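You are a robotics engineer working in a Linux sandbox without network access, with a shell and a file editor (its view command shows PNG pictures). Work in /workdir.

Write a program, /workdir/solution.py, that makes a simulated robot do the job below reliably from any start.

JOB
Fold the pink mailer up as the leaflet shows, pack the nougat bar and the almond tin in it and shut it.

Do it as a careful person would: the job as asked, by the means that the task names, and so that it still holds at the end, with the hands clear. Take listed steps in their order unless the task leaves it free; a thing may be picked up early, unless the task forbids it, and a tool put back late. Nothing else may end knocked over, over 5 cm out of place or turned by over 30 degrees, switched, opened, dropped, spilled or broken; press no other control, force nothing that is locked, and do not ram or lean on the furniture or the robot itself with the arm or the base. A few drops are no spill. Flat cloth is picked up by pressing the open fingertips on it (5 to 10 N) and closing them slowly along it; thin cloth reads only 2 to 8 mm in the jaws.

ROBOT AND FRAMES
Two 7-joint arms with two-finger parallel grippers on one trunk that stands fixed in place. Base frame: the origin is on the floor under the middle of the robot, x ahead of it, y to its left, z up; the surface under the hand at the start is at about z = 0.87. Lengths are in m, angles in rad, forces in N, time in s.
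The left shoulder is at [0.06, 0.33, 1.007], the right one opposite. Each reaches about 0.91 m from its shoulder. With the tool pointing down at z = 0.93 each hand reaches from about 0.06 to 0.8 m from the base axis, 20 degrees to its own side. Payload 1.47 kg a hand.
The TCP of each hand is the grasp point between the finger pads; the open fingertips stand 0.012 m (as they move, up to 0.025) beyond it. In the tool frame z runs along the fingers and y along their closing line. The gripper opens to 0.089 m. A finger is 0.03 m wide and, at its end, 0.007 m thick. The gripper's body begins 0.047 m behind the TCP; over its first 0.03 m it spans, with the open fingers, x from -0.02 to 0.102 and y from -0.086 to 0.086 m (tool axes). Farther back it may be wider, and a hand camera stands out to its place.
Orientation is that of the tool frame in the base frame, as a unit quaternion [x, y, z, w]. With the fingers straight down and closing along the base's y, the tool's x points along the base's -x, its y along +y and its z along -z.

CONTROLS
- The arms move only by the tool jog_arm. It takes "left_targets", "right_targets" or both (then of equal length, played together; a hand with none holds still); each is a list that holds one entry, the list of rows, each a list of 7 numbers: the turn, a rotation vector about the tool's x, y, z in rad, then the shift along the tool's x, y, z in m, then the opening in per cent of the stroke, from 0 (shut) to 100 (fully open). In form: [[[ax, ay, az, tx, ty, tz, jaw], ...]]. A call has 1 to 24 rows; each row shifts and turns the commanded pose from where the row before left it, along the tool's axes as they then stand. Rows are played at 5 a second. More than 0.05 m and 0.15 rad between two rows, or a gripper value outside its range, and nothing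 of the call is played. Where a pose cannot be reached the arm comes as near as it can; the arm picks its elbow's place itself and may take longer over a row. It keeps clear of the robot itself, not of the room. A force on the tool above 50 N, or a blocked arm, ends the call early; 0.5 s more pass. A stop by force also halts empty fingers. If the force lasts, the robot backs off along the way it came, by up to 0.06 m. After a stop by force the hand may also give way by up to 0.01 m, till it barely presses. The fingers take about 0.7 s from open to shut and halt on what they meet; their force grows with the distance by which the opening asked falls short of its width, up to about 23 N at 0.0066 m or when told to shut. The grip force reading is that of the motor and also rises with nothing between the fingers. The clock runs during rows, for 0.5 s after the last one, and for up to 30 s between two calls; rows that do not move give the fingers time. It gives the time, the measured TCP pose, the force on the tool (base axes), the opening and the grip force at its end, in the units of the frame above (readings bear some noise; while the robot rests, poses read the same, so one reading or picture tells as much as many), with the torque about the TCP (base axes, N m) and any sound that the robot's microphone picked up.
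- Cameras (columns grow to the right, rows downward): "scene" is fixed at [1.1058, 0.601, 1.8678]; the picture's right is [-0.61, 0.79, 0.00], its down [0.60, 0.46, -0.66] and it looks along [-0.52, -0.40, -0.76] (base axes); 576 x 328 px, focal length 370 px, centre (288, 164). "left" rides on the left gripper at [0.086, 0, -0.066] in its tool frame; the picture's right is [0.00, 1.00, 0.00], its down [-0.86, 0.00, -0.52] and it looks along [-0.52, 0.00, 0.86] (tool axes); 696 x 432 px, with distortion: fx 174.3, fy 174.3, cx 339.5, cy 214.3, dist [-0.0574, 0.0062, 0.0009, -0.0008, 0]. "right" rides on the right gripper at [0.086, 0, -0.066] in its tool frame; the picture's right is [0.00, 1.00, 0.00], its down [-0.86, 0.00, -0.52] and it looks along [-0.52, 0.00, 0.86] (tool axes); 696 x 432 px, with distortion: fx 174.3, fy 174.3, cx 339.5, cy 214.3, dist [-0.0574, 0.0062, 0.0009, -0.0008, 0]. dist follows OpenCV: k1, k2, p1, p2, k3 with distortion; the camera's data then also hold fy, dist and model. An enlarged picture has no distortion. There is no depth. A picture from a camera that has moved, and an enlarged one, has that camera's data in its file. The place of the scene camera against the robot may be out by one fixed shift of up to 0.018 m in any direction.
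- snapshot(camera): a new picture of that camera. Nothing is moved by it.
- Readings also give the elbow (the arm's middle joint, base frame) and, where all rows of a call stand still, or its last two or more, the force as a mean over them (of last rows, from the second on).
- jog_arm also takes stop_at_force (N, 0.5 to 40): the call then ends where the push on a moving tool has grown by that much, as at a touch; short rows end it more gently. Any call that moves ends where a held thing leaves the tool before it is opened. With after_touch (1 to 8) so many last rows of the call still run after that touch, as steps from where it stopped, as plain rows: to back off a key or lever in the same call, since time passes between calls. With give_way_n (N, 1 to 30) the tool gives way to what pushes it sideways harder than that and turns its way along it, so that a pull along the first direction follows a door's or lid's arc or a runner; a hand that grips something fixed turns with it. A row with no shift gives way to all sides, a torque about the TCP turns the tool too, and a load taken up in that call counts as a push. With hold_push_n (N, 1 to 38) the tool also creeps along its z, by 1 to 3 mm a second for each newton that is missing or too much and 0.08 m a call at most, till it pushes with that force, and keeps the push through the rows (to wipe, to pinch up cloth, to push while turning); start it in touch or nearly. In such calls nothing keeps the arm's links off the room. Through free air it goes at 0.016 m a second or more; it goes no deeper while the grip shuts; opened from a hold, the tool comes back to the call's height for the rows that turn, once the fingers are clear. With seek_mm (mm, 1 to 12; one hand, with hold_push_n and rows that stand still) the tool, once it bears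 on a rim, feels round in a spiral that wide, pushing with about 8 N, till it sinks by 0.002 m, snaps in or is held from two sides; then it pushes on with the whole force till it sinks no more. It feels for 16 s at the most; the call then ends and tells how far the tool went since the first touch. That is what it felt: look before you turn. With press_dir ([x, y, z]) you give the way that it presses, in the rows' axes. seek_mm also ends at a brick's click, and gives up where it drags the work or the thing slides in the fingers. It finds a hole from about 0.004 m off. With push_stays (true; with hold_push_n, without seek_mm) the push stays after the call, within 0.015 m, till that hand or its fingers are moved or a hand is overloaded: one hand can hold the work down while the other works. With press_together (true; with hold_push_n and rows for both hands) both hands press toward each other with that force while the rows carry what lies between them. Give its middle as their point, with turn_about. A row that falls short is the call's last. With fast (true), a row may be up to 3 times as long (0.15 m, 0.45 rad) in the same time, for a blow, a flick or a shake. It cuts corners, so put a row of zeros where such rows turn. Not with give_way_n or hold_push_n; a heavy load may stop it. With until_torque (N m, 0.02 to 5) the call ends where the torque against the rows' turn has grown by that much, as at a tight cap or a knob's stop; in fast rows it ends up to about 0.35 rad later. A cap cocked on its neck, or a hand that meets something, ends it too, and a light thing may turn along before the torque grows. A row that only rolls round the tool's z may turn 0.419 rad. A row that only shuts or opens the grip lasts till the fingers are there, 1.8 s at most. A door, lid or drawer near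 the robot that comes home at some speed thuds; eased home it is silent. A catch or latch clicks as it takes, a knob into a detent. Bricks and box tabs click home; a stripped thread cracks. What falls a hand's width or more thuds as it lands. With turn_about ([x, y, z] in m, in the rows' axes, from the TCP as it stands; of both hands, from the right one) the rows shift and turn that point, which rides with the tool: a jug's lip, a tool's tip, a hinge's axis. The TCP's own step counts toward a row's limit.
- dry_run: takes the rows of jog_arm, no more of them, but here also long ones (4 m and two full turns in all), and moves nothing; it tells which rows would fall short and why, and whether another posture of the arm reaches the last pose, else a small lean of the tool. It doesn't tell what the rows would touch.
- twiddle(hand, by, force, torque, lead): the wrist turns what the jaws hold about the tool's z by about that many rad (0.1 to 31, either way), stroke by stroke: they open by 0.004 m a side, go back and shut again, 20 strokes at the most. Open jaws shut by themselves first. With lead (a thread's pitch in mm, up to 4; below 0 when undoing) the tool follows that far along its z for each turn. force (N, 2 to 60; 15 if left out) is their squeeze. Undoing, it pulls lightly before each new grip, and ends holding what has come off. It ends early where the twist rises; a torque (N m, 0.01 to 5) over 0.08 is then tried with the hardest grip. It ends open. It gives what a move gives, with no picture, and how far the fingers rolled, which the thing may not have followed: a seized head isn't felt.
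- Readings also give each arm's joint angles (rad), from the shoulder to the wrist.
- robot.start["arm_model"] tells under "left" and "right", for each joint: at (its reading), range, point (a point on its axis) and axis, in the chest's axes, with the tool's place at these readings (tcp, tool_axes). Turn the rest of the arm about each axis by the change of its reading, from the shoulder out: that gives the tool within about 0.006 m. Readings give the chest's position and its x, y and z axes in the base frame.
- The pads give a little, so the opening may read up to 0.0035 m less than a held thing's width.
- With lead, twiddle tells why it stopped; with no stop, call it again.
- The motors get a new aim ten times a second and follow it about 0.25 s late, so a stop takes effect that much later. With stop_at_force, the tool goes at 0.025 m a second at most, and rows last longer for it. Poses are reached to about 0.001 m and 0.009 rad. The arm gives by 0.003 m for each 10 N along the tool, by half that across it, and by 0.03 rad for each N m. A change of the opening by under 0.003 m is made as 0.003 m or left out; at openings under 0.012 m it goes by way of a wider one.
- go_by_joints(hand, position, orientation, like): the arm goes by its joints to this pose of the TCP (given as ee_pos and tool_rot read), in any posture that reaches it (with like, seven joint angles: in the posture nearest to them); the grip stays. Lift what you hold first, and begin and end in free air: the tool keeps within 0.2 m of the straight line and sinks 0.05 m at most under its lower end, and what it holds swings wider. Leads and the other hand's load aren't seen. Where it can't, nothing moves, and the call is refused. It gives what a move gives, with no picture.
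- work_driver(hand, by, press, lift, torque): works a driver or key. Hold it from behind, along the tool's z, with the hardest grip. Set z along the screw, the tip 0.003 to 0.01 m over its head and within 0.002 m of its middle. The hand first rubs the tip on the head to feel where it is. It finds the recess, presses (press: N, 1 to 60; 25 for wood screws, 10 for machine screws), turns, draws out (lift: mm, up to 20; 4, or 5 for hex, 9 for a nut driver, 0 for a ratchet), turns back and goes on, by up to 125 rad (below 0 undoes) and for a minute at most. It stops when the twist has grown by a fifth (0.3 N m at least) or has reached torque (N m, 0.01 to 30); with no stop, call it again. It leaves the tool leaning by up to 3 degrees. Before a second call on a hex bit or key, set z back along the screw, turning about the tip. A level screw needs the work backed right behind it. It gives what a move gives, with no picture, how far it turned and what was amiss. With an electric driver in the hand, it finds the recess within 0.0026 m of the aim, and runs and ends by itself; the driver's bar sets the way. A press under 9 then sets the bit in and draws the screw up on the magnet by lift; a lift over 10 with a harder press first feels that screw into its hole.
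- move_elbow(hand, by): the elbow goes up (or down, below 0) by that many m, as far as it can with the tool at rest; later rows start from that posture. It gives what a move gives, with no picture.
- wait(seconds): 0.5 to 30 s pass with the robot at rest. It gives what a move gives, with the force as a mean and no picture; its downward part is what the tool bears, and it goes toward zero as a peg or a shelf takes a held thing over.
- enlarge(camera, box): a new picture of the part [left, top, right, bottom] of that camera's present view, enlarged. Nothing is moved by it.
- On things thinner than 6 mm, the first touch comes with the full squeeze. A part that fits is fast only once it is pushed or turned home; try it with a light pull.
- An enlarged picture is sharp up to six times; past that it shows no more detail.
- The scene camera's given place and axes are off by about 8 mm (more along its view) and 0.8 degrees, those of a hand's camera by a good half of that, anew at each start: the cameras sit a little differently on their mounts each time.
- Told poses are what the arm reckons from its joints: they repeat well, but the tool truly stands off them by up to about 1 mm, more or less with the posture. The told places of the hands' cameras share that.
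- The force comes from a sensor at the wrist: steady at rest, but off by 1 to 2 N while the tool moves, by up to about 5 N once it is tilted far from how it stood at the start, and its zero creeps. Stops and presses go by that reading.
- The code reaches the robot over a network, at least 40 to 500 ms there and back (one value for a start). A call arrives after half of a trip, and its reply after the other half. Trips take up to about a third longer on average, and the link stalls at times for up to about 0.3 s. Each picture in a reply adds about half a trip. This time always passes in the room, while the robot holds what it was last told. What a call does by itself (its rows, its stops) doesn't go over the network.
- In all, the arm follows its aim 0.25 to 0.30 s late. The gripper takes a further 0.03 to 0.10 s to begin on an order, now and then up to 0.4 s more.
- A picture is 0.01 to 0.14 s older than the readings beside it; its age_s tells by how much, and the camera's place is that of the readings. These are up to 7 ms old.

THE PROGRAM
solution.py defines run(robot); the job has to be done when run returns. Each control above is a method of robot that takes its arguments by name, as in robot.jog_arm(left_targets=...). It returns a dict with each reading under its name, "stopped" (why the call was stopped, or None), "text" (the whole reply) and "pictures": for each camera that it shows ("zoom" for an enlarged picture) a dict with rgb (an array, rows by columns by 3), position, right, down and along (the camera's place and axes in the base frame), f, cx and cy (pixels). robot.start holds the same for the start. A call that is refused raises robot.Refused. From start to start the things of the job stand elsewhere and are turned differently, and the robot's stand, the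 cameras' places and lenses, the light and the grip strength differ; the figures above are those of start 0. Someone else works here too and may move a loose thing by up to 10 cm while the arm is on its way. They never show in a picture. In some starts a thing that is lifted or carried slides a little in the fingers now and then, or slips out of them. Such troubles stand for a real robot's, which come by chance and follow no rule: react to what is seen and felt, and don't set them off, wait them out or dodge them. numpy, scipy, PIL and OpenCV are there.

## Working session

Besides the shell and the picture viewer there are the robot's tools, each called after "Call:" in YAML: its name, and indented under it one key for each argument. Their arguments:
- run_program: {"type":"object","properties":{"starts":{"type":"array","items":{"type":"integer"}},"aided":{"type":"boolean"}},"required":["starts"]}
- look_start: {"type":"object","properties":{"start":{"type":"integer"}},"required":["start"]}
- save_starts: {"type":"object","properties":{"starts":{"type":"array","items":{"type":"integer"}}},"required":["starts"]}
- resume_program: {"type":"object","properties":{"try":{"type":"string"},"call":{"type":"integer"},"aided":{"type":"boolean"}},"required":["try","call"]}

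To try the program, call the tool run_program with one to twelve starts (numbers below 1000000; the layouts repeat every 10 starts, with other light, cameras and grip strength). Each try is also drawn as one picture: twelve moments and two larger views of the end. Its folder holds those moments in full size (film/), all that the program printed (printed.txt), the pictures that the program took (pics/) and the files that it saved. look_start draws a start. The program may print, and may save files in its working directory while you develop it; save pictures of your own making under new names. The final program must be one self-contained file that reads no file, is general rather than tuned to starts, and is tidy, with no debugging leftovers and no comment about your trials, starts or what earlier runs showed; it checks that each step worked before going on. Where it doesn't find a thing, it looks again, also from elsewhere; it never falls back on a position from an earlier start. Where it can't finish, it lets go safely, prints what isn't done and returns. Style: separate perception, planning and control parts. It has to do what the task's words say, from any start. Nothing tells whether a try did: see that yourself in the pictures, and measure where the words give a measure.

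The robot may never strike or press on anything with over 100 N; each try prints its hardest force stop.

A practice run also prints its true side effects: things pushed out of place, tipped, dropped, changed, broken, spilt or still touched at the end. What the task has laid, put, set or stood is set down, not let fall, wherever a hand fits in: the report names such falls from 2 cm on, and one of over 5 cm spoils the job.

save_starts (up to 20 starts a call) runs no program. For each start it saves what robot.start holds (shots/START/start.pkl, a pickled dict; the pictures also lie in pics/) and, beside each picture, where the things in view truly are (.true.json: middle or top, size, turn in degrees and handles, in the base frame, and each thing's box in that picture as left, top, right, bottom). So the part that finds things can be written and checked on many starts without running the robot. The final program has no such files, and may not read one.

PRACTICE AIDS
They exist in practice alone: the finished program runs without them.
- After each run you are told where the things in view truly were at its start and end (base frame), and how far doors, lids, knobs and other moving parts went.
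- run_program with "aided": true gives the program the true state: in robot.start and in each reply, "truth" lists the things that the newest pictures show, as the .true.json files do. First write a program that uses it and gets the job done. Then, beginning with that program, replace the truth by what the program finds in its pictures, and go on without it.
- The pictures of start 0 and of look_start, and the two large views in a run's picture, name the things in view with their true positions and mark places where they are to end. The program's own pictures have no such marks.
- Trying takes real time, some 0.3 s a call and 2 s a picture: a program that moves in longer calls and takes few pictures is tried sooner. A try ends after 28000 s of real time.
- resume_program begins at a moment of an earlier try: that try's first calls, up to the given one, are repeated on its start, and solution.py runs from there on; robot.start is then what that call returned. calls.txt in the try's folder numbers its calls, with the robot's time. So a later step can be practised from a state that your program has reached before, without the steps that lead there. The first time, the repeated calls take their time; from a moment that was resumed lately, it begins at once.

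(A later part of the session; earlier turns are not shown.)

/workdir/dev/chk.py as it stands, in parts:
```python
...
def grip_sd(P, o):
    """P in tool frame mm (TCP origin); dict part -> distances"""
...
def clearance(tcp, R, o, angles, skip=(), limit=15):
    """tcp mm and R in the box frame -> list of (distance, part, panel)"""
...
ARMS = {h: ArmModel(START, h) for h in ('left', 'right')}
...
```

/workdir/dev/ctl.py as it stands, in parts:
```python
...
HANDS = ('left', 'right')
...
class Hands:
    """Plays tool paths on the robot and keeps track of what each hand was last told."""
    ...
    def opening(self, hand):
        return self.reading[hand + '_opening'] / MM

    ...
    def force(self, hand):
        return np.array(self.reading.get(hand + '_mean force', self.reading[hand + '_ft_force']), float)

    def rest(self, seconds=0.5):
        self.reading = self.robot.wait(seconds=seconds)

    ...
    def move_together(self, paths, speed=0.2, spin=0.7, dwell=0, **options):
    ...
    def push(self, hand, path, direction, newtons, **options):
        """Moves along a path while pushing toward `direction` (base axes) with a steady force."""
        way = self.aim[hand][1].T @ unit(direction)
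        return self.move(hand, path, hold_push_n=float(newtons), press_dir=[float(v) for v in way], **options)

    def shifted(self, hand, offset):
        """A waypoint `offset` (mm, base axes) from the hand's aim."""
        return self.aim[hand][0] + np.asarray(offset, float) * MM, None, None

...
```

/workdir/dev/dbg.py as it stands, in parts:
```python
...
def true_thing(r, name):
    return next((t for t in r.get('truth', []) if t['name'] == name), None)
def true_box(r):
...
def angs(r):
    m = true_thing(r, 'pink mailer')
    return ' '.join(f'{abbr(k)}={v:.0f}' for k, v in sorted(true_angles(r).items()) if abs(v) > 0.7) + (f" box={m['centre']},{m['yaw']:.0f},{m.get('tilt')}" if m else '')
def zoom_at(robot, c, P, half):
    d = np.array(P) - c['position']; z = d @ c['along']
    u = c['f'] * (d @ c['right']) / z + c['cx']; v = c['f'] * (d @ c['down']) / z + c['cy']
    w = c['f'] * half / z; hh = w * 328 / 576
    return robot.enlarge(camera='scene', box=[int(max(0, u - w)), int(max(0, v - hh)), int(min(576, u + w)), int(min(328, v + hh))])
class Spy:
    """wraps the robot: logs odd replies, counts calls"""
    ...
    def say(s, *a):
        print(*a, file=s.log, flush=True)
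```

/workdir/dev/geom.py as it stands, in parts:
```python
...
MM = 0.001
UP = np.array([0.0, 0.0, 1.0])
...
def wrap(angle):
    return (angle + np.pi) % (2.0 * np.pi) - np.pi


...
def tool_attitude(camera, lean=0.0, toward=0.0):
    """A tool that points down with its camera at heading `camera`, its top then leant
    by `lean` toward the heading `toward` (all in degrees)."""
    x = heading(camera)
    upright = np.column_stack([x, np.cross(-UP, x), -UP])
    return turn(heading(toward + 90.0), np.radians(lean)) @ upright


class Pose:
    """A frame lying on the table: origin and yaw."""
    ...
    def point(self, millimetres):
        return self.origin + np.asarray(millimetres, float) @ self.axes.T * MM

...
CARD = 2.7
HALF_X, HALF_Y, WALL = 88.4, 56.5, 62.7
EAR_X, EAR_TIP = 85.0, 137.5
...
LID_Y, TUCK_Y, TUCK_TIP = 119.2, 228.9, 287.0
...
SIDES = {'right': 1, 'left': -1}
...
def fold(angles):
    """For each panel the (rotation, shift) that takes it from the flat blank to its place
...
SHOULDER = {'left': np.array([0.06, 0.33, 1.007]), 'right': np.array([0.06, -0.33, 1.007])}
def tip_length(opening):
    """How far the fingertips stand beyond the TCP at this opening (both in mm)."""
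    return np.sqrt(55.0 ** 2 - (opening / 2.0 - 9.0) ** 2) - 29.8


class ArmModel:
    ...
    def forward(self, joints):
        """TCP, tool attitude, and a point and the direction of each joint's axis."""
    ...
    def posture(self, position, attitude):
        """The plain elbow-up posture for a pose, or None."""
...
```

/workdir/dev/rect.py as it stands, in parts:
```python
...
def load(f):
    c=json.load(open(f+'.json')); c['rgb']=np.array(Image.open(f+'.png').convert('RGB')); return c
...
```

```bash
cd /workdir; d=$(ls -d runs/*|tail -1); cat $d/log.txt
```

```text
#1 look  box=[0.554, 0.05, 0.871],154,0
#3 pressed l p=[ -0.6 -94.7   2.8] F=[ 1.3 -0.1  3.9] op=0.0  box=[0.554, 0.05, 0.872],154,0
#3 pressed r p=[  0.3 149.3   3.3] F=[-0.2 -0.1  0.8] op=0.0  box=[0.554, 0.05, 0.872],154,0
goal [503.9 -30.  870. ] 154.0
#4 slid    l p=[ 9.3 -1.2  2.8] F=[ 0.4 -2.5  6.7] op=0.0  box=[0.526, -0.001, 0.872],155,0
#4 slid    r p=[ 10.2 243.2   3. ] F=[-0.1 -1.   2.7] op=0.0  box=[0.526, -0.001, 0.872],155,0
#6 look  box=[0.526, -0.001, 0.872],155,0
#8 pressed l p=[ -1.1 -94.5   2.8] F=[ 1.4 -0.3  4. ] op=0.0  box=[0.526, -0.001, 0.872],155,0
#8 pressed r p=[ -0.2 149.2   3.1] F=[-0.  -0.   0.9] op=0.0  box=[0.526, -0.001, 0.872],155,0
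goal [525.6  -1.  870. ] -174.7
#9 slid    l p=[ 45.5 -83.    2.8] F=[-2.2 -1.1  5.1] op=0.0  box=[0.512, 0.001, 0.871],165,0
#9 slid    r p=[-75.2 129.6   3.1] F=[1.5 0.6 3. ] op=0.0  box=[0.512, 0.001, 0.871],165,0
#11 look  box=[0.512, 0.001, 0.872],165,0
#13 pressed l p=[ -1.2 -94.7   2.9] F=[ 1.4 -0.6  3.4] op=0.0  box=[0.512, 0.001, 0.872],165,0
#13 pressed r p=[  0.3 149.4   3.2] F=[-0.1 -0.1  0.2] op=0.0  box=[0.512, 0.001, 0.872],165,0
goal [512.2   1.  870. ] 135.5
#14 slid    l p=[-48.2 -82.2   2.9] F=[ 2.1 -1.1  4.9] op=0.0  box=[0.53, -0.009, 0.872],162,0
#14 slid    r p=[ 75.1 128.9   3.3] F=[-0.   0.   0.1] op=0.0  box=[0.53, -0.009, 0.872],162,0
#16 look  box=[0.53, -0.009, 0.872],163,0
#18 pressed l p=[  0.1 -94.3   2.9] F=[0.3 0.1 0.5] op=0.0  box=[0.53, -0.009, 0.871],163,0
#18 pressed r p=[ -0.1 149.1   4.4] F=[-0.2 -0.2  0.1] op=0.0  box=[0.53, -0.009, 0.871],163,0
goal [530.  -9. 870.] -167.6
#19 slid    l p=[ 47.4 -82.    2.8] F=[-0.6 -0.7  2.6] op=0.0  box=[0.515, -0.009, 0.871],165,0
#19 slid    r p=[-74.9 129.1   4.7] F=[-0.1 -0.   0.1] op=0.0  box=[0.515, -0.009, 0.871],165,0
#21 look  box=[0.515, -0.009, 0.872],165,0
#23 pressed l p=[ -1.  -94.3   2.6] F=[ 3.9 -0.9  7.8] op=0.0  box=[0.516, -0.009, 0.871],165,0
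#23 pressed r p=[ -0.3 149.2   2.9] F=[1.9 1.6 6.5] op=0.0  box=[0.516, -0.009, 0.871],165,0
goal [515.   -9.2 870. ] 134.8
#24 slid    l p=[-47.9 -82.1   2.7] F=[ 3.7 -2.   9.1] op=0.0  box=[0.521, -0.013, 0.871],151,0
#24 slid    r p=[ 73.8 129.    3.2] F=[-2.9  1.3  6. ] op=0.0  box=[0.521, -0.013, 0.871],151,0
#26 look  box=[0.521, -0.013, 0.872],151,0
```

```bash
cd /workdir/dev
cat > t1.py <<'E'
exec(open('/workdir/dev/chk.py').read().split("if __name__")[0])
import json
a=ARMS['left']; print(a.points, a.axes, a.limits)
q=a.posture(np.array([0.5,0.1,0.895]),tool_attitude(0)); print(q, a.forward(q)[2])
for n in range(10):
    T={t['name']:t for t in json.load(open(f'/workdir/shots/{n}/pics/000_scene.true.json'))['things']}
    m=T['pink mailer']; L=T['mailer leaflet']; b=Pose(*m['centre'][:2],0.87,np.radians(m['yaw']))
    lp=Pose(*L['centre'][:2],0.87,np.radians(L['yaw']))
    ends=[lp.point([sx*210,sy*96,0])[:2] for sx in(-1,1) for sy in (-1,1)]
    ends=sorted(ends,key=lambda p:p[1])[:2]
    print(n,'box',m['centre'][:2],m['yaw'],'leaf',L['yaw'],np.round(ends,2).tolist(),'tin',T.get('almond tin',{}).get('centre',[0])[:2],'bar',T.get('nougat bar',{}).get('centre',[0])[:2])
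    for d in (1,-1):
        c=[b.point([s*155,s*d*75,0])[:2] for s in (1,-1)]; c.sort(key=lambda p:-p[1])
        print('   ',np.round(c,2).tolist(),'reach',[round(float(np.linalg.norm(p-SHOULDER[h][:2])),2) for p,h in zip(c,('left','right'))],'axis',np.degrees(np.arctan2(*(c[0]-c[1])[::-1])).round())
E
python3 t1.py
```

```text
[[0.06 0.33 1.01]
 [0.06 0.33 1.01]
 [0.02 0.3  1.3 ]
 [0.06 0.33 1.3 ]
 [0.27 0.58 1.44]
 [0.27 0.58 1.44]
 [0.32 0.63 1.34]] [[ 0.    0.   -1.  ]
 [-0.68  0.73  0.  ]
 [ 0.13  0.12 -0.98]
 [-0.74  0.67 -0.02]
 [-0.66 -0.73 -0.18]
 [-0.75  0.67  0.  ]
 [ 0.    0.    1.  ]] [[-3.05  3.05]
 [-2.02  2.06]
 [-3.05  3.05]
 [-0.05  3.16]
 [-3.05  3.05]
 [-1.66  3.11]
 [-3.05  3.05]]
[ 0.48  0.17  0.    2.05 -0.    0.92  0.48] [[0.06 0.33 1.01]
 [0.06 0.33 1.01]
 [0.1  0.31 1.3 ]
 [0.15 0.28 1.29]
 [0.43 0.14 1.14]
 [0.43 0.14 1.14]
 [0.5  0.1  1.04]]
0 box [0.603, 0.062] 165.0 leaf 84.0 [[0.52, 0.34], [0.33, 0.36]] tin [0.64, 0.388] bar [0.662, -0.239]
    [[0.77, 0.09], [0.43, 0.03]] reach [0.75, 0.52] axis 11.0
    [[0.47, 0.17], [0.73, -0.05]] reach [0.44, 0.73] axis 139.0
1 box [0.524, 0.031] 9.0 leaf 94.0 [[0.34, 0.33], [0.53, 0.34]] tin [0.583, 0.416] bar [0.583, -0.24]
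    [[0.67, 0.13], [0.38, -0.07]] reach [0.64, 0.42] axis 35.0
    [[0.36, 0.08], [0.69, -0.02]] reach [0.39, 0.7] axis 163.0
2 box [0.581, -0.102] -49.0 leaf 91.0 [[0.39, 0.2], [0.58, 0.21]] tin [0.66, 0.272] bar [0.625, -0.327]
    [[0.42, -0.03], [0.74, -0.17]] reach [0.51, 0.7] axis 157.0
    [[0.54, 0.06], [0.63, -0.27]] reach [0.55, 0.57] axis 105.0
3 box [0.621, -0.038] 68.0 leaf 87.0 [[0.54, 0.23], [0.35, 0.24]] tin [0.658, 0.26] bar [0.64, -0.449]
    [[0.61, 0.13], [0.63, -0.21]] reach [0.58, 0.58] axis 94.0
    [[0.75, 0.08], [0.49, -0.15]] reach [0.73, 0.47] axis 42.0
4 box [0.517, 0.129] 162.0 leaf 88.0 [[0.53, 0.4], [0.34, 0.41]] tin [0.689, 0.443] bar [0.671, -0.126]
    [[0.69, 0.15], [0.35, 0.11]] reach [0.65, 0.52] axis 8.0
    [[0.39, 0.25], [0.64, 0.01]] reach [0.34, 0.67] axis 136.0
5 box [0.554, 0.05] 154.0 leaf 81.0 [[0.48, 0.35], [0.29, 0.38]] tin [0.632, 0.357] bar [0.573, -0.273]
    [[0.38, 0.05], [0.73, 0.05]] reach [0.43, 0.77] axis 180.0
    [[0.45, 0.19], [0.66, -0.09]] reach [0.41, 0.65] axis 128.0
6 box [0.578, -0.003] 42.0 leaf 88.0 [[0.52, 0.26], [0.33, 0.27]] tin [0.597, 0.3] bar [0.605, -0.338]
    [[0.64, 0.16], [0.51, -0.16]] reach [0.61, 0.48] axis 68.0
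    [[0.74, 0.04], [0.41, -0.05]] reach [0.74, 0.45] axis 16.0
7 box [0.576, 0.013] -4.0 leaf 92.0 [[0.32, 0.32], [0.52, 0.33]] tin [0.587, 0.368] bar [0.618, -0.272]
    [[0.74, 0.08], [0.42, -0.05]] reach [0.72, 0.45] axis 22.0
    [[0.43, 0.1], [0.73, -0.07]] reach [0.43, 0.71] axis 150.0Traceback (most recent call last):
  File "/workdir/dev/t1.py", line 7, in <module>
    m=T['pink mailer']; L=T['mailer leaflet']; b=Pose(*m['centre'][:2],0.87,np.radians(m['yaw']))
                          ~^^^^^^^^^^^^^^^^^^
KeyError: 'mailer leaflet'
```

```bash
cd /workdir/dev; cat e3.py | head -70; cat ../runs/010_start7/printed.txt | cut -c1-200 | head -40; grep -ho '"foot_top_z": \[[0-9.]*' ../shots/*/pics/000_scene.true.json | sort | uniq -c
```

```text
def run(robot):
    b = Bot(robot); sc = robot.start['pictures']['scene']
    o = np.array([0.576, 0.013, 0.87]); B = Rz(np.radians(-4.2))
    W = lambda x, y, z: o + B @ (np.array([x, y, z]) / 1000)
    toB = lambda p: B.T @ (p - o) * 1000
    def tcp(tip, R): return tip - R[:, 2] * TIP
    b.go('left', [([0.40, 0.66, 1.22], None, 0)])
    RL = B @ frame([0, -0.707, -0.707], [1, 0, 0])
    goj(b, 'left', [0.45, 0.2, 1.2], RL)
    b.go('left', [(tcp(W(30, 15, 25), RL), RL, 0)])
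    b.go('left', [(tcp(W(30, 15, -5), RL), RL, 0)], stop_at_force=5)
    r = b.note(robot.jog_arm(left_targets=[[[0] * 7] * 8], hold_push_n=32, push_stays=True, press_dir=[float(v) for v in RL.T @ [0, 0, -1]])); brief(b, 'left', 'hold', toB)
    al = np.radians(4); op = 0.05; J = op / 0.0889 * 100
    RR = B @ frame([0, np.sin(al), -np.cos(al)], [1, 0, 0])
    off = np.array([0, op / 2, ext(op)])
    pad = lambda x, y, z: W(x, y, z) - RR @ off
    b.go('right', [([0.45, -0.6, 1.1], None, J)])
    goj(b, 'right', pad(30, -130, 120), RR)
    b.go('right', [(pad(30, -125, 10), RR, J)])
    tb = lambda p: toB(p + b.pose('right')[1] @ off)
    b.go('right', [(pad(30, -123, -5), RR, J)], stop_at_force=4)
    b.go('right', [(b.pose('right')[0] - [0, 0, 0.001], RR, J)]); brief(b, 'right', 'table', tb)
    zoom_at(robot, sc, W(0, -80, 20), 0.2)
    pd = [float(v) for v in RR.T @ B @ [0, 1, 0]]
    r = b.note(robot.jog_arm(right_targets=[[[0] * 6 + [J]] * 10], hold_push_n=14, press_dir=pd)); brief(b, 'right', 'press', tb)
    def arc(th, r): return pad(30, -56.5 - r * np.cos(np.radians(th)), 1.5 + r * np.sin(np.radians(th)))
    for t0 in (0, 10, 20, 30):
        rows = [[0, 0, 0, *[float(v) for v in RR.T @ (arc(t + 2, 63) - arc(t, 63))], J] for t in range(t0, t0 + 10, 2)]
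        r = b.note(robot.jog_arm(right_targets=[rows + [[0] * 6 + [J]] * 2], hold_push_n=14 if t0 < 25 else 8, press_dir=pd)); brief(b, 'right', 'up', tb)
    zoom_at(robot, sc, W(0, -80, 20), 0.2)
    def rest(tag):
        b.note(robot.wait(seconds=0.5)); brief(b, 'right', tag, tb)
    for th, r in ((52, 60), (62, 58), (72, 56), (82, 52), (92, 52)):
        b.go('right', [(arc(th, r), RR, J)], step=0.003); rest(f'arc{th}')
    zoom_at(robot, sc, W(0, -80, 20), 0.2)
    for th in (85, 75, 65, 55):
        b.go('right', [(arc(th, 56), RR, J)], step=0.003); rest(f'back{th}')
    b.go('right', [(arc(60, 110), RR, J)], step=0.01); rest('free')
    b.note(robot.wait(seconds=10)); brief(b, 'right', 'wait', tb)
    zoom_at(robot, sc, W(0, -80, 20), 0.2)
goj left [ 0.2071 -0.2321 -0.2773  1.7972  0.7173  1.6652 -0.0986] [0.148, -0.223, -0.23, 1.792, 0.73, 1.677, -0.11] None
STOP stopped in row 1 (left hand): the force on the tool changed by as much as was asked; the commanded pose now lies on the row's line, as far along as the tool got
hold     t=12.6 l p=[32.8 33.3 23.7] F=[-8.49  4.76 24.89] op=0.0 box=([0.579, 0.012, 0.871], -4.0, 0)
goj right [ 0.4308  0.3589 -0.0553  1.4467  0.0852  1.3068  0.4315] [0.419, 0.361, -0.04, 1.447, 0.077, 1.304, 0.436] None
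STOP stopped in row 1 (right hand): the force on the tool changed by as much as was asked; the commanded pose now lies on the row's line, as far along as the tool got
table    t=21.7 r p=[  30.1 -123.9    0. ] F=[-0.4  0.5  2.9] op=0.0504 box=([0.579, 0.012, 0.871], -4.0, 0)
press    t=24.6 r p=[  31.5 -117.9   -0.3] F=[ -3.05 -10.5    4.56] op=0.0528 box=([0.58, 0.012, 0.871], -4.0, 0)
up       t=26.6 r p=[  31.5 -117.4    6.9] F=[ -1.46 -13.85  -0.09] op=0.0528 F=6.6 box=([0.58, 0.013, 0.871], -4.0, 0)
up       t=28.6 r p=[  31.6 -114.6   18.4] F=[ -1.78 -13.73   0.09] op=0.0528 F=17.3 box=([0.58, 0.013, 0.871], -4.0, 0)
up       t=30.8 r p=[  31.7 -109.6   30.1] F=[ -2.21 -12.25   2.54] op=0.0524 F=28.9 box=([0.58, 0.013, 0.871], -4.0, 0)
up       t=32.8 r p=[ 29.5 -93.4  38.8] F=[-0.31  0.03 -0.01] op=0.0499 F=10.2 box=([0.58, 0.013, 0.871], -4.0, 0)
arc52    t=35.5 r p=[ 30.6 -93.5  49.4] F=[ 0.04  0.14 -0.01] op=0.0499 F=10.2 box=([0.58, 0.013, 0.871], -4.0, 0)
arc62    t=38.1 r p=[ 29.6 -84.   53.4] F=[-0.27 -0.21 -0.06] op=0.0499 F=10.2 box=([0.58, 0.013, 0.871], -4.0, 0)
arc72    t=40.6 r p=[ 30.2 -73.3  54.9] F=[-0.22 -0.01 -0.14] op=0.0499 F=10.2 box=([0.58, 0.013, 0.871], -4.0, 0)
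arc82    t=43.1 r p=[ 30.1 -63.4  52.6] F=[-0.11  0.02  0.1 ] op=0.0499 F=10.2 box=([0.58, 0.013, 0.871], -4.0, 0)
arc92    t=45.5 r p=[ 30.1 -55.1  54. ] F=[-0.21 -0.15  0.05] op=0.0499 F=10.2 box=([0.58, 0.013, 0.871], -4.0, 0)
back85   t=48.2 r p=[ 29.8 -60.5  57.1] F=[ 0.01  0.12 -0.09] op=0.0499 F=10.2 box=([0.58, 0.013, 0.871], -4.0, 0)
back75   t=50.9 r p=[ 30.6 -71.6  55.5] F=[-0.05  0.2   0.11] op=0.0499 F=10.2 box=([0.58, 0.013, 0.871], -4.0, 0)
back65   t=54.2 r p=[ 28.8 -80.   52.5] F=[-0.16  0.21  0.12] op=0.0499 F=10.2 box=([0.58, 0.013, 0.871], -4.0, 0)
back55   t=56.8 r p=[ 30.2 -88.2  47.4] F=[0.06 0.32 0.29] op=0.0499 F=10.2 box=([0.58, 0.013, 0.871], -4.0, 0)
free     t=59.7 r p=[  30.5 -111.9   96.4] F=[0.06 0.08 0.08] op=0.0499 F=10.2 box=([0.58, 0.013, 0.871], -4.0, 0)
wait     t=70.3 r p=[  30.4 -111.9   96.4] F=[0.07 0.1  0.16] op=0.0499 F=10.2 box=([0.58, 0.013, 0.871], -4.0, 0)
     75 "foot_top_z": [0.87
```

```bash
cd /workdir/dev; cat > plan.py <<'E'


# ----------------------------------------------------------------------------------------
# Planning: where the fingers go. A waypoint is (TCP, attitude, opening); those planned
# here are in the blank's frame and in millimetres unless they say otherwise.
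# ----------------------------------------------------------------------------------------

PAD_WIDTH, PAD_THICK = 32.0, 6.5
FRONTWARD = np.array([0.0, -1.0, 0.0])


def stance(point, attitude, opening, finger=None):
    """The waypoint that has the middle between the fingertips at `point`; with `finger`, a
    direction, the tip of the pad on that side instead."""
    offset = np.array([0.0, 0.0, tip_length(opening)])
    if finger is not None:
        offset[1] = np.sign(attitude[:, 1] @ finger) * opening / 2.0
    return np.asarray(point, float) - attitude @ offset, attitude, opening


def raised(waypoint, height):
    return waypoint[0] + height * UP, *waypoint[1:]


def on_panel(name, angles, flat_point):
    """Where a point of the flat blank lies once its panel is folded."""
    rot, shift = fold(angles)[name]
    return rot @ np.asarray(flat_point, float) + shift


def steps(first, last, size):
    """Values from `first` (left out) to `last`, no more than `size` apart."""
    return np.linspace(first, last, int(np.ceil(abs(last - first) / size)) + 1)[1:]


# --- sliding the flat blank, a fingertip of each hand in two opposite nooks of its outline

NOOK = np.array([EAR_TIP, 57.5, 0.0])


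def nook_attitude(hand, places):
    """A tool attitude that reaches all these places (base frame) on the table."""
    offsets = np.array(places) - SHOULDER[hand]
    bearing = np.degrees(np.arctan2(offsets[:, 1].mean(), offsets[:, 0].mean()))
    lean = np.clip((np.linalg.norm(offsets[:, :2], axis=1).max() - 0.65) * 170.0, 0.0, 22.0)
    return tool_attitude(bearing, lean, bearing + 180.0)


def nook_stance(blank, signs, attitude, play):
    """The shut fingertips on the table in the nook `signs`, `play` off its edges (base frame)."""
    local = blank.axes.T @ attitude
    slope = abs(local[2, 0])
    half = min(PAD_WIDTH, CARD / max(slope, 1e-6)) / 2.0
    reach = half * np.abs(local[:, 0]) + PAD_THICK * np.abs(local[:, 1])
    middle = (NOOK + reach + play) * [*signs, 0.0] + half * slope * UP
    tcp = middle - local @ [half - PAD_WIDTH / 2.0, 0.0, tip_length(0.0)]
    return blank.point(tcp), attitude, 0.0


def between(first, last, turn_by, part):
    return Pose(*(first.origin + (last.origin - first.origin) * part), first.yaw + turn_by * part)


def plan_stroke(blank, goal):
    """One stroke toward `goal`: (poses of the blank, nook of each hand, attitude of each hand).
    The blank is first brought to the goal's place, where it has room, and turned there."""
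    wanted = wrap(goal.yaw - blank.yaw)
    options = []
    for signs in ((1, 1), (1, -1), (-1, 1), (-1, -1)):
        nooks = {'left': np.array(signs), 'right': -np.array(signs)}
        across = blank.axes @ ((NOOK + 12.0) * [*signs, 0.0])
        skew = wrap(np.arctan2(across[1], across[0]) - np.pi / 2.0)
        if abs(skew) > MAX_SKEW:
            continue
        turn_by = np.clip(skew + wanted, -MAX_SKEW, MAX_SKEW) - skew
        there = Pose(*goal.origin, blank.yaw)
        count = int(np.ceil(abs(turn_by) / 0.1))
        poses = [blank, there] + [between(there, there, turn_by, k / count) for k in range(1, count + 1)]
        places = {hand: [pose.point((NOOK + 12.0) * [*nooks[hand], 0.0]) for pose in poses] for hand in HANDS}
        strain = max(np.linalg.norm((place - SHOULDER[hand])[:2]) for hand in HANDS for place in places[hand])
        cost = abs(wanted - turn_by) + 0.1 * abs(skew) + 100.0 * max(0.0, strain - 0.74)
        options.append((cost, poses, nooks, {hand: nook_attitude(hand, places[hand]) for hand in HANDS}))
    return min(options, key=lambda option: option[0])[1:]


MAX_SKEW = np.radians(72.0)


# --- the front wall, which is the handle for all later steps

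HANDLE_X = {'left': -40.0, 'right': 40.0}
HANDLE_CAMERA = {'left': 180.0, 'right': 0.0}
HANDLE_DEPTH = 32.0


def handle_stance(hand, angle, opening):
    """Astride the front wall while that stands at `angle`."""
    tip = on_panel('front', {'front': angle}, [HANDLE_X[hand], HANDLE_DEPTH - LID_Y, CARD / 2.0])
    attitude = tool_attitude(HANDLE_CAMERA[hand], 90.0 - angle, -90.0)
    return stance(tip, attitude, opening)
E
cat > job.py <<'E'


# ----------------------------------------------------------------------------------------
# The job
# ----------------------------------------------------------------------------------------

TABLE_Z = 0.87
FIRST_STATION = Pose(0.49, -0.14, TABLE_Z, np.radians(-145.0))
BACK_STATION = Pose(0.48, -0.08, TABLE_Z, np.radians(175.0))
SIDE_STATION = {'right': Pose(0.50, -0.10, TABLE_Z, np.radians(-100.0)),
                'left': Pose(0.52, -0.17, TABLE_Z, np.radians(-50.0))}
READY = {'left': (np.array([0.33, 0.10, 1.19]), tool_attitude(0)), 'right': (np.array([0.40, -0.45, 1.15]), tool_attitude(0))}


class Job:
    def __init__(self, robot):
        self.robot = robot
        self.hands = Hands(robot)
        self.box = None

    def placed(self, path, box=None):
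        box = box or self.box
        return [(box.point(tcp), box.axes @ attitude, opening) for tcp, attitude, opening in path]

    def move(self, hand, path, **options):
        return self.hands.move(hand, self.placed(path), **options)

    def withdraw(self, hand, opening=None):
        position, _ = self.hands.aim[hand]
        goal, attitude = READY[hand]
        above = np.array([*position[:2], max(position[2], min(goal[2] - 0.03, position[2] + 0.12))])
        self.hands.move(hand, [(above, None, None), (goal, attitude, opening)])

    def slide_blank(self, goal):
        for _ in range(5):
            self.locate()
            if np.linalg.norm(self.box.origin - goal.origin) < 0.02 and abs(wrap(self.box.yaw - goal.yaw)) < 0.15:
                return
            poses, nooks, attitudes = plan_stroke(self.box, goal)

            def both(*stages):
                return {hand: [raised(nook_stance(pose, nooks[hand], attitudes[hand], play), height * MM)
                               for pose, play, height in stages] for hand in HANDS}

            self.hands.move_together(both((poses[0], 14.0, 100.0), (poses[0], 14.0, 12.0)))
            self.hands.move_together(both((poses[0], 14.0, -0.5), (poses[0], 2.0, -0.5)), speed=0.03); self.note('left', 'caged'); self.note('right', 'caged')
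            self.hands.move_together(both(*[(pose, 2.0, -0.5) for pose in poses[1:]]), speed=0.1, dwell=2); self.note('left', 'slid'); self.note('right', 'slid')
            self.hands.move_together(both((poses[-1], 8.0, 3.0), (poses[-1], 8.0, 100.0)))
            self.box = poses[-1]; self.say('thought', self.box.origin * 1000, np.degrees(self.box.yaw))

    def press_floor(self, hand, contact, newtons):
        self.move(hand, [raised(contact, 80.0), raised(contact, 8.0)])
        self.move(hand, [raised(contact, -4.0)], stop_at_force=5)
        self.hands.push(hand, [(None, None, None)], -UP, newtons, dwell=6, push_stays=True); self.note(hand, 'press')

    def lift_front_edge(self):
        x = HANDLE_X['left']
        attitude = tool_attitude(180.0, 5.0, -90.0)

        def edge(angle, gap=0.0):
            return stance(on_panel('front', {'front': angle}, [x, -LID_Y - gap, 0.0]), attitude, 50.0, FRONTWARD)

        self.press_floor('right', stance([x, 20.0, CARD + 2.0], tool_attitude(0.0, 20.0, 90.0), 0.0), 32.0)
        self.move('left', [raised(edge(0.0, 8.0), 80.0), raised(edge(0.0, 8.0), 8.0)])
        self.move('left', [raised(edge(0.0, 8.0), -6.0)], stop_at_force=4)
        inward = self.box.axes @ -FRONTWARD
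        self.hands.push('left', [self.hands.shifted('left', -0.5 * UP)], inward, 14.0, dwell=11); self.note('left', 'edge', FRONTWARD)
        slip = self.hands.aim['left'][0] - self.box.point(edge(0.0)[0])
        arc = [(tcp + slip, *rest) for tcp, *rest in self.placed([edge(angle) for angle in steps(0.0, 38.0, 2.0)])]
        self.hands.push('left', arc, inward, 14.0, dwell=2); self.note('left', 'lifted', FRONTWARD)
        self.hands.move('left', [self.hands.shifted('left', -25.0 * inward)], speed=0.06); self.note('left', 'let', FRONTWARD)

    def raise_front_wall(self):
        x = HANDLE_X['left']
        attitude = tool_attitude(180.0, 30.0, -90.0)
        under = [stance([x, -128.0, 40.0], attitude, 40.0, FRONTWARD), stance([x, -128.0, 5.0], attitude, 40.0, FRONTWARD)]
        self.move('left', under, speed=0.1)
        path = [stance([x, -112.0, 5.0], attitude, 40.0, FRONTWARD),
                stance(on_panel('front', {'front': 60.0}, [x, HANDLE_DEPTH - LID_Y, 0.0]), attitude, 40.0, FRONTWARD)]
        self.move('left', path, speed=0.04, dwell=1); self.note('left', 'scooped', FRONTWARD)
        self.move('left', [stance(on_panel('front', {'front': 60.0}, [x, HANDLE_DEPTH - LID_Y, 0.0]), attitude, o, FRONTWARD) for o in (30.0, 20.0, 10.0)], speed=0.04)
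        self.move('left', [handle_stance('left', 60.0, 0.0)], dwell=3); self.note('left', 'pinched')
        self.withdraw('right')
        self.move('left', [handle_stance('left', a, 0.0) for a in steps(60.0, 108.0, 4.0)], dwell=2); self.note('left', 'over')
        for a in (100.0, 94.0, 90.0, 86.0, 82.0, 90.0):
            self.move('left', [handle_stance('left', a, 0.0)], dwell=3); self.note('left', f'at{a:.0f}')
E
cat > x2.py <<'E'

class Dev(Job):
    def __init__(s, robot):
        super().__init__(Spy(robot)); s.say = s.robot.say
        st = pickle.load(open('/workdir/shots/%d/start.pkl' % START_NO, 'rb')); s.sc = st['pictures']['scene']
        s.box = true_box(robot.start)
    def locate(s, half=0.26):
        r = zoom_at(s.robot, s.sc, s.box.point([0, 0, 50]), half); s.box = true_box(r); s.say(f'#{s.robot.n} look', angs(r), f'{np.degrees(s.box.yaw):.1f}'); return r
    def pic(s, half=0.2, at=(0, 0, 50)):
        r = zoom_at(s.robot, s.sc, s.box.point(at), half); s.say(f'#{s.robot.n} pic', angs(r))
    def note(s, hand, tag, finger=None):
        h = s.hands; p, R = h.pose(hand); o = h.opening(hand); off = np.array([0, 0, tip_length(o)])
        if finger is not None: off[1] = np.sign(R[:, 1] @ s.box.axes @ finger) * o / 2
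        lag = (p - h.aim[hand][0]) @ s.box.axes / MM
        s.say(f"#{s.robot.n} {tag:7s} {hand[0]} p={s.box.local(p + R @ off * MM)} d={lag} F={h.force(hand) @ s.box.axes} M={(np.array(h.reading[hand + '_moment']) @ s.box.axes * 100).round().astype(int)} op={o:.1f} {angs(h.reading)}")
    def park_bar(s):
        t = true_thing(s.robot.start, 'nougat bar'); p = np.array(t['centre']); p[2] = 0.87 + 0.004 + tip_length(36) * MM
        o = p - SHOULDER['right']; b = np.arctan2(o[1], o[0]); R = tool_attitude(np.degrees(b + wrap(2 * (np.radians(t['yaw']) - b)) / 2))
        h = s.hands
        h.move('right', [(p + 0.1 * UP, R, 60), (p, R, 60)], dwell=1)
        h.move('right', [(None, None, 32)], dwell=3); s.note('right', 'bar')
        q = np.array([0.64, -0.54, p[2] + 0.001]); Q = tool_attitude(-20)
        h.move('right', [(p + 0.05 * UP, None, None), (q + 0.05 * UP, Q, None), (q + 0.01 * UP, Q, None)])
        h.move('right', [(q, Q, None)], speed=0.03, dwell=1); h.move('right', [(None, None, 55)], dwell=2)
        h.move('right', [h.shifted('right', [0, 0, 120])]); s.note('right', 'up')
        for k in range(3): h.rest(); s.note('right', 'rest')
E
cat > r1.py <<'E'
START_NO = 5
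def run(robot):
    e = Dev(robot)
    e.withdraw('left'); e.park_bar()
    e.slide_blank(FIRST_STATION)
    e.lift_front_edge(); e.pic()
    e.raise_front_wall(); e.pic()
E
cat > mk.sh <<'E'
#!/bin/bash
cd /workdir/dev; cat geom.py ctl.py plan.py job.py dbg.py x2.py r1.py > ../solution.py; python3 -m py_compile ../solution.py
E
./mk.sh
```

```text
(no output)
```

Call:
run_program:
  starts: [5]
  aided: true

```text
start 5: the program ran to its end; ended at 94 s after 45 calls; force stops 0; side effects: gift mailer front is still touched; picture: runs/014_start5/film.png
truly, at the start (base frame, m): pink mailer middle [0.554, 0.05, 0.871], turned 154.0 degrees; nougat bar middle [0.573, -0.273, 0.879], turned -9.0 degrees; pink mailer inside top [0.552, 0.047, 0.873], turned 154.0 degrees; almond tin middle [0.632, 0.357, 0.88], turned 90.0 degrees; mailer leaflet middle [0.422, 0.569, 1.003], turned 81.0 degrees; pink mailer right lid wing middle [0.387, -0.063, 0.871], turned to 0.0 degrees (shut 90.0, open 0.0); pink mailer lid middle [0.478, -0.107, 0.871], turned to 0.0 degrees (shut 90.0, open 0.0); pink mailer tuck flap middle [0.442, -0.181, 0.871], turned to 0.0 degrees (shut 90.0, open 0.0); pink mailer right back ear middle [0.417, 0.02, 0.871], turned to 0.0 degrees (shut 90.0, open 0.0); pink mailer back wall middle [0.515, -0.029, 0.871], turned to -0.0 degrees (shut 90.0, open 0.0); pink mailer left lid wing middle [0.568, -0.151, 0.871], turned to 0.0 degrees (shut 90.0, open 0.0); pink mailer right outer wall middle [0.446, 0.103, 0.871], turned to 0.0 degrees (shut 90.0, open 0.0); pink mailer right wall top middle [0.415, 0.118, 0.871], turned to -0.0 degrees (shut 90.0, open 0.0); pink mailer right inner wall middle [0.384, 0.133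, 0.871], turned to -0.0 degrees (shut 90.0, open 0.0); pink mailer left back ear middle [0.615, -0.076, 0.871], turned to 0.0 degrees (shut 90.0, open 0.0); pink mailer right front ear middle [0.493, 0.176, 0.871], turned to 0.0 degrees (shut 90.0, open 0.0)
truly, at the end (base frame, m): pink mailer middle [0.492, -0.139, 0.872], turned -148.0 degrees; nougat bar middle [0.64, -0.539, 0.879], turned -20.0 degrees; pink mailer inside top [0.494, -0.142, 0.873], turned -148.0 degrees; almond tin middle [0.632, 0.357, 0.88], turned 90.0 degrees; pink mailer front wall middle [0.461, -0.091, 0.903], turned to 88.8 degrees (shut 90.0, open 0.0); pink mailer left front ear middle [0.554, -0.032, 0.902], turned to 0.0 degrees (shut 90.0, open 0.0); pink mailer left outer wall middle [0.593, -0.074, 0.872], turned to 0.2 degrees (shut 90.0, open 0.0); pink mailer left wall top middle [0.622, -0.056, 0.872], turned to 0.0 degrees (shut 90.0, open 0.0); pink mailer right front ear middle [0.368, -0.15, 0.902], turned to 0.0 degrees (shut 90.0, open 0.0); pink mailer back wall middle [0.539, -0.213, 0.872], turned to 0.3 degrees (shut 90.0, open 0.0); pink mailer left back ear middle [0.631, -0.153, 0.872], turned to 0.2 degrees (shut 90.0, open 0.0); pink mailer left inner wall middle [0.651, -0.037, 0.872], turned to 0.0 degrees (shut 90.0, open 0.0); pink mailer right outer wall middle [0.39, -0.203, 0.872], turned to 0.1 degrees (shut 90.0, open 0.0); pink mailer right wall top middle [0.361, -0.222, 0.872], turned to 0.0 degrees (shut 90.0, open 0.0); pink mailer right back ear middle [0.445, -0.271, 0.872], turned to 0.1 degrees (shut 90.0, open 0.0); pink mailer right inner wall middle [0.332, -0.24, 0.872], turned to 0.0 degrees (shut 90.0, open 0.0)
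truly, parts that move: pink mailer right lid wing turns from 90 (shut) to 0 (open) degrees: 0 at the start, 0 to 0 on the way, 0 at the end; pink mailer lid turns from 90 (shut) to 0 (open) degrees: 0 at the start, 0 to 0 on the way, 0 at the end; pink mailer tuck flap turns from 90 (shut) to 0 (open) degrees: 0 at the start, 0 to 0 on the way, 0 at the end; pink mailer right back ear turns from 90 (shut) to 0 (open) degrees: 0 at the start, 0 to 0.1 on the way, 0.1 at the end; pink mailer back wall turns from 90 (shut) to 0 (open) degrees: -0 at the start, -0 to 0.4 on the way, 0.3 at the end; pink mailer left lid wing turns from 90 (shut) to 0 (open) degrees: 0 at the start, 0 to 0 on the way, 0 at the end; pink mailer right outer wall turns from 90 (shut) to 0 (open) degrees: 0 at the start, 0 to 0.2 on the way, 0.1 at the end; pink mailer right wall top turns from 90 (shut) to 0 (open) degrees: -0 at the start, -0 to -0 on the way, 0 at the end
```

```bash
cd /workdir; d=$(ls -d runs/*|tail -1); cat $d/log.txt
```

```text
#4 bar     r p=[-159.3  281.1    4.3] d=[-0.3 -0.7  0.4] F=[-0.  -0.2  0.5] M=[1 9 1] op=34.4  box=[0.554, 0.05, 0.871],154,0
#8 up      r p=[-336.5  491.9  127.4] d=[-0.3 -0.6 -0.1] F=[ 0.1 -0.2 -0.5] M=[ 2  2 -1] op=55.2  box=[0.554, 0.05, 0.871],154,0
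#9 rest    r p=[-336.8  491.8  127.9] d=[-0.6 -0.6  0.4] F=[ 0.  -0.2  0.1] M=[1 2 0] op=55.2  box=[0.554, 0.05, 0.871],154,0
#10 rest    r p=[-336.6  491.6  127.6] d=[-0.4 -0.8  0.1] F=[ 0.  -0.2  0.1] M=[1 0 0] op=55.2  box=[0.554, 0.05, 0.871],154,0
#11 rest    r p=[-336.6  491.5  127.5] d=[-0.3 -0.9  0. ] F=[ 0.  -0.2  0.1] M=[4 0 0] op=55.2  box=[0.554, 0.05, 0.871],154,0
#12 look  box=[0.554, 0.05, 0.871],154,0 154.0
#14 caged   l p=[156.3 -71.6   0.1] d=[-0.5  0.   0.6] F=[-0.4 -0.2 -0.2] M=[ 3 -5 -1] op=0.0  box=[0.554, 0.05, 0.871],154,0
#14 caged   r p=[-156.2   73.7   -0.1] d=[-0.  -0.8  0.4] F=[-1.   0.3  2.1] M=[ 0  1 -1] op=0.0  box=[0.554, 0.05, 0.871],154,0
#15 slid    l p=[144.6 218.7   2.9] d=[0.  0.2 3.4] F=[ 0.7 -3.4  7.7] M=[-2 -1  3] op=0.0  box=[0.489, -0.124, 0.872],180,0
#15 slid    r p=[-192.9  168.9   -0.2] d=[ 0.7 -1.4  0.3] F=[-0.9  0.9  2.7] M=[2 0 1] op=0.0  box=[0.489, -0.124, 0.872],180,0
thought [ 490. -140.  870.] -173.06708708398412
#17 look  box=[0.487, -0.124, 0.872],180,0 179.7
#19 caged   l p=[-155.9  -65.5    2.5] d=[ 0.5 -0.2  0.4] F=[-0.3 -0.7 -0.1] M=[11 -3 -3] op=0.0  box=[0.487, -0.124, 0.872],180,0
#19 caged   r p=[157.   71.    0.2] d=[0.4 0.8 0.7] F=[2.5 2.1 5.9] M=[ 5 -2 -3] op=0.0  box=[0.487, -0.124, 0.872],180,0
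#20 slid    l p=[ -90.5 -122.4    3. ] d=[ 0.5 -0.5  0.9] F=[ 0.1 -0.7 -0.1] M=[12 -3 -3] op=0.0  box=[0.487, -0.137, 0.872],-148,0
#20 slid    r p=[ 83.7 164.9   0.3] d=[0.1 0.2 0.8] F=[ 3.7 -1.9  6.9] M=[-4 -4  2] op=0.0  box=[0.487, -0.137, 0.872],-148,0
thought [ 490. -140.  870.] -145.00000000000003
#22 look  box=[0.487, -0.137, 0.872],-148,0 -147.6
#26 press   r p=[-41.4  20.7   3.1] d=[0. 0. 0.] F=[ 9.5 -1.5 25. ] M=[-23 -40  -3] op=0.0  box=[0.489, -0.136, 0.871],-148,0
#29 edge    l p=[ -42.  -114.2    0.6] d=[0. 0. 0.] F=[  0.  -10.4   3.9] M=[-33  -3  -3] op=52.8  box=[0.493, -0.139, 0.871],-147,0
#30 lifted  l p=[-42.2 -99.8  39.4] d=[0. 0. 0.] F=[ -1.  -10.9   3.5] M=[-26   4   0] op=52.4 front=38 box=[0.493, -0.139, 0.871],-147,0
#31 let     l p=[ -40.6 -119.3   38.4] d=[ 1.7  3.9 -0.4] F=[-0.4 -0.4  0.2] M=[ 6 -6 -2] op=50.0 front=14 box=[0.493, -0.139, 0.871],-147,0
#32 pic front=14 box=[0.493, -0.139, 0.871],-147,0
#34 scooped l p=[-39.1 -70.1  26.3] d=[ 1.   2.8 -0.8] F=[-0.9 -4.8 -0.4] M=[ 13 -14  -5] op=40.4 front=57 box=[0.493, -0.139, 0.871],-147,0
#36 pinched l p=[-38.5 -67.4  27.6] d=[ 1.5  4.  -0.3] F=[-2.4 -2.2  0.2] M=[ 19 -39 -27] op=2.8 front=59 box=[0.493, -0.139, 0.871],-147,0
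#38 over    l p=[-37.9 -42.9  31.4] d=[2.2 3.8 1.2] F=[ 0.2 -0.2  1.1] M=[12 13  4] op=2.8 front=107 box=[0.492, -0.139, 0.872],-147,0
#39 at100   l p=[-37.5 -47.   32.1] d=[2.6 3.9 0.8] F=[0.2 0.3 0.3] M=[13 -1 -2] op=2.8 front=99 box=[0.491, -0.139, 0.872],-147,0
#40 at94    l p=[-37.6 -50.5  32.7] d=[2.4 3.4 0.9] F=[ 0.1 -0.1  0.5] M=[15 12  0] op=2.8 front=93 box=[0.491, -0.139, 0.872],-148,0
#41 at90    l p=[-37.9 -52.3  32.5] d=[2.2 3.8 0.7] F=[ 0.1 -0.4  0.6] M=[17  5 -3] op=2.8 front=89 box=[0.492, -0.139, 0.872],-148,0
#42 at86    l p=[-38.3 -54.5  32.4] d=[1.7 3.7 0.6] F=[-0.1 -0.4  0.5] M=[ 14 -15  -1] op=2.8 front=85 box=[0.492, -0.139, 0.872],-148,0
#43 at82    l p=[-38.  -56.5  32.2] d=[2.1 3.8 0.6] F=[-0.3 -0.5  0.4] M=[ 17 -13  -1] op=2.8 front=81 box=[0.492, -0.139, 0.872],-148,0
#44 at90    l p=[-37.7 -52.3  32.7] d=[2.3 3.9 0.9] F=[ 0.  -0.7  0.8] M=[16 10  3] op=2.8 front=89 box=[0.492, -0.139, 0.872],-148,0
#45 pic front=89 box=[0.492, -0.139, 0.872],-148,0
```

```bash
cd /workdir/dev; cat >> plan.py <<'E'


def floor_stance(hand):
    """Astride the upright front wall with the inner fingertip on the floor."""
    attitude = tool_attitude(HANDLE_CAMERA[hand])
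    return stance([HANDLE_X[hand], -HALF_Y - CARD / 2.0 - 1.5, CARD], attitude, 30.0, FRONTWARD)


# --- pushing flaps with the shut fingertips

TIP_CORNERS = np.array([(x * width, y * thick, -back) for x in (-1, 1) for y in (-1, 1)
                        for width, thick, back in ((16.0, 6.5, 0.0), (8.0, 13.5, 8.0))])


def touching(name, angles, flat_point, attitude, gap=0.0):
    """The shut fingertips with their foremost corner at a point of a panel's outer face."""
    normal = -fold(angles)[name][0][:, 2]
    corners = TIP_CORNERS @ attitude.T
    depth = corners @ normal
    weights = np.exp((depth.min() - depth) / 0.5)
    corner = weights @ corners / weights.sum()
    corner += (depth.min() - corner @ normal) * normal
    return stance(on_panel(name, angles, [*flat_point, 0.0]) + gap * normal - corner, attitude, 0.0)


def from_side(side, lean, azimuth=0.0):
    """A tool that comes from this side of the box, its camera to the front; `azimuth` swings it
    toward the lid."""
    toward = azimuth if side == 'right' else 180.0 - azimuth
    return tool_attitude(toward - 90.0 * SIDES[side], lean, toward)


def ear_stance(side, wall, walls, angle, gap=0.0):
    name, e = f'{side} {wall} ear', 1.0 if wall == 'back' else -1.0
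    part = np.clip(angle / 110.0, 0.0, 1.0)
    attitude = from_side(side, 60.0 - 10.0 * part, e * (15.0 - 50.0 * part))
    point = SIDES[side] * (EAR_X + 36.0 + 7.0 * part), e * (HALF_Y + 34.0)
    return touching(name, {**walls, name: angle}, point, attitude, gap)
E
cat > chk2.py <<'E'
exec(open('/workdir/dev/chk.py').read().split("if __name__")[0]); exec(open('/workdir/dev/plan.py').read())
G = np.array(np.meshgrid(np.arange(-48, 106, 4.), np.arange(-92, 93, 4.), np.arange(-262, 28, 4.))).reshape(3, -1).T
def shell(o):
    d = np.min(list(grip_sd(G, o).values()), 0); return G[(d < 0) & (d > -4)]
def hand_gap(a, b):
    P = (shell(a[2]) @ a[1].T + a[0] - b[0]) @ b[1]
    return round(float(np.min(list(grip_sd(P, b[2]).values()))), 1)
def show(tag, w, angles, other=None, skip=(), limit=12):
    c = clearance(w[0], w[1], w[2], angles, skip, limit)
    print(tag, w[0].round(0), ' '.join(f"{d}:{p}/{''.join(x[0] for x in n.split()) if ' ' in n else n}" for d, p, n in c[:6]), '' if other is None else f'hands {hand_gap(w, other)}')
E
cat > t1.py <<'E'
exec(open('/workdir/dev/chk2.py').read())
H=handle_stance('left',90,2.7); W={'front':90,'back':86}
for order in (('back','front'),('front','back')):
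    A=dict(W)
    for wall in order:
        n=f'right {wall} ear'
        for a,g in ((0,14),(0,0),(25,0),(50,0),(75,0),(100,0),(120,0)):
            show(f'{wall}{a}',ear_stance('right',wall,W,a,g),{**A,n:a},H,skip=[('pad',n)])
        A[n]=94
E
python3 t1.py
```

```text
back0 [140.  96.  41.]  hands 176.3
back0 [140.  82.  42.] 8.0:fing/rbe hands 169.7
back25 [143.  62.  44.] 7.9:fing/rbe hands 162.8
back50 [137.  42.  46.] 7.2:fing/rbe hands 151.5
back75 [124.  27.  47.] 6.2:fing/rbe hands 130.9
back100 [107.  19.  49.] 4.6:fing/rbe hands 96.3
back120 [93. 21. 49.] 2.8:fing/rbe 10.5:pad/back 11.5:body/rfe hands 75.0
front0 [140. -94.  42.]  hands 145.2
front0 [140. -80.  42.] 8.8:fing/rfe hands 142.4
front25 [143. -59.  43.] 8.6:fing/rfe hands 144.9
front50 [137. -40.  44.] 7.8:fing/rfe hands 136.4
front75 [124. -25.  45.] 6.5:fing/rfe hands 122.1
front100 [107. -17.  46.] 4.7:fing/rfe 11.2:body/rw hands 104.2
front120 [ 93. -18.  46.] -0.7:body/rw 2.6:fing/rfe 9.7:pad/rbe 10.6:pad/front hands 89.1
front0 [140. -94.  42.]  hands 145.2
front0 [140. -80.  42.] 8.8:fing/rfe hands 142.4
front25 [143. -59.  43.] 8.6:fing/rfe hands 144.9
front50 [137. -40.  44.] 7.8:fing/rfe hands 136.4
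front75 [124. -25.  45.] 6.5:fing/rfe hands 122.1
front100 [107. -17.  46.] 4.7:fing/rfe 11.2:body/rw hands 104.2
front120 [ 93. -18.  46.] -0.7:body/rw 2.6:fing/rfe 10.6:pad/front 11.7:body/rbe hands 89.1
back0 [140.  96.  41.]  hands 176.3
back0 [140.  82.  42.] 8.0:fing/rbe hands 169.7
back25 [143.  62.  44.] 7.9:fing/rbe hands 162.8
back50 [137.  42.  46.] 7.2:fing/rbe hands 151.5
back75 [124.  27.  47.] 6.2:fing/rbe hands 130.9
back100 [107.  19.  49.] 4.6:fing/rbe hands 96.3
back120 [93. 21. 49.] 2.8:fing/rbe 9.6:pad/rfe 10.5:pad/back hands 75.0
```

```bash
cd /workdir/dev; sed -i 's/attitude = from_side(side, 60.0 - 10.0 \* part, e \* (15.0 - 50.0 \* part))/attitude = from_side(side, 60.0 - (e + 1.0) * 4.0 * part, e * (15.0 - 48.0 * part))/' plan.py
cat >> plan.py <<'E'


def back_wall_stance(angle, radius, lean):
    """The shut fingertips behind the back wall and lid, `radius` from the crease."""
    return touching('back', {'back': angle}, (-30.0, HALF_Y + radius), tool_attitude(180.0, lean, 90.0))
E
cat > t1.py <<'E'
exec(open('/workdir/dev/chk2.py').read())
H=handle_stance('left',90,2.7); W={'front':90,'back':86}
A=dict(W)
for wall in ('back','front'):
    n=f'right {wall} ear'
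    for a,g in ((100,0),(120,0)):
        show(f'{wall}{a}',ear_stance('right',wall,W,a,g),{**A,n:a},H,skip=[('pad',n)])
    A[n]=94
H=floor_stance('left')
show('floor',H,{'front':90,'back':0})
for b in (100,105,110): show('floor',H,{'front':90,'back':b})
for a,r,l in ((8,210,62),(20,210,60),(40,210,60),(60,205,60),(80,200,60),(90,150,55),(90,50,50),(110,50,50)):
    show(f'{a},{r}',back_wall_stance(a,r,l),{'front':90,'back':a},H,skip=[('pad','tuck'),('pad','lid'),('pad','back')])
E
python3 t1.py
```

```text
back100 [107.  20.  48.] 4.7:fing/rbe hands 101.7
back120 [92. 21. 48.] 2.9:fing/rbe 10.8:pad/back hands 80.5
front100 [108. -17.  42.] 5.9:fing/rfe 11.0:link/ri 11.0:link/rt hands 112.6
front120 [ 93. -18.  42.] 4.0:fing/rfe 5.2:body/rw 9.5:pad/rbe 10.8:pad/front 11.0:link/ro 11.3:link/rt hands 97.7
floor [-40. -44.  28.] -0.0:pad/floor 1.5:pad/front 2.7:pad/table 4.7:link/front 7.5:fing/front 8.0:fing/floor 
floor [-40. -44.  28.] -0.0:pad/floor 1.5:pad/front 2.7:pad/table 4.7:link/front 7.5:fing/front 8.0:fing/floor 
floor [-40. -44.  28.] -1.2:body/tuck -0.0:pad/floor 1.5:pad/front 2.7:pad/table 4.7:link/front 4.9:body/lid 
floor [-40. -44.  28.] -20.3:body/tuck -9.5:body/lid -0.0:pad/floor 1.5:pad/front 1.9:body/lw 2.7:pad/table 
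8,210 [-30. 286.  25.] -4.7:fing/tuck -4.2:link/table 2.1:body/table 5.5:fing/table 8.3:pad/table 11.2:link/tuck hands 246.5
20,210 [-30. 275.  68.] -3.6:fing/tuck 10.2:link/tuck hands 230.4
40,210 [-30. 239. 132.] 0.2:fing/tuck hands 199.9
60,205 [-30. 181. 175.] 0.0:fing/tuck hands 154.6
80,200 [-30. 117. 204.] 1.9:fing/tuck hands 92.2
90,150 [-30.  82. 160.] 2.8:fing/lid 10.8:fing/tuck hands 55.6
90,50 [-30.  81.  62.] 1.6:fing/back 2.6:fing/lid hands 40.1
110,50 [-30.  64.  60.] 5.2:fing/back 6.0:fing/lid hands 25.1
```

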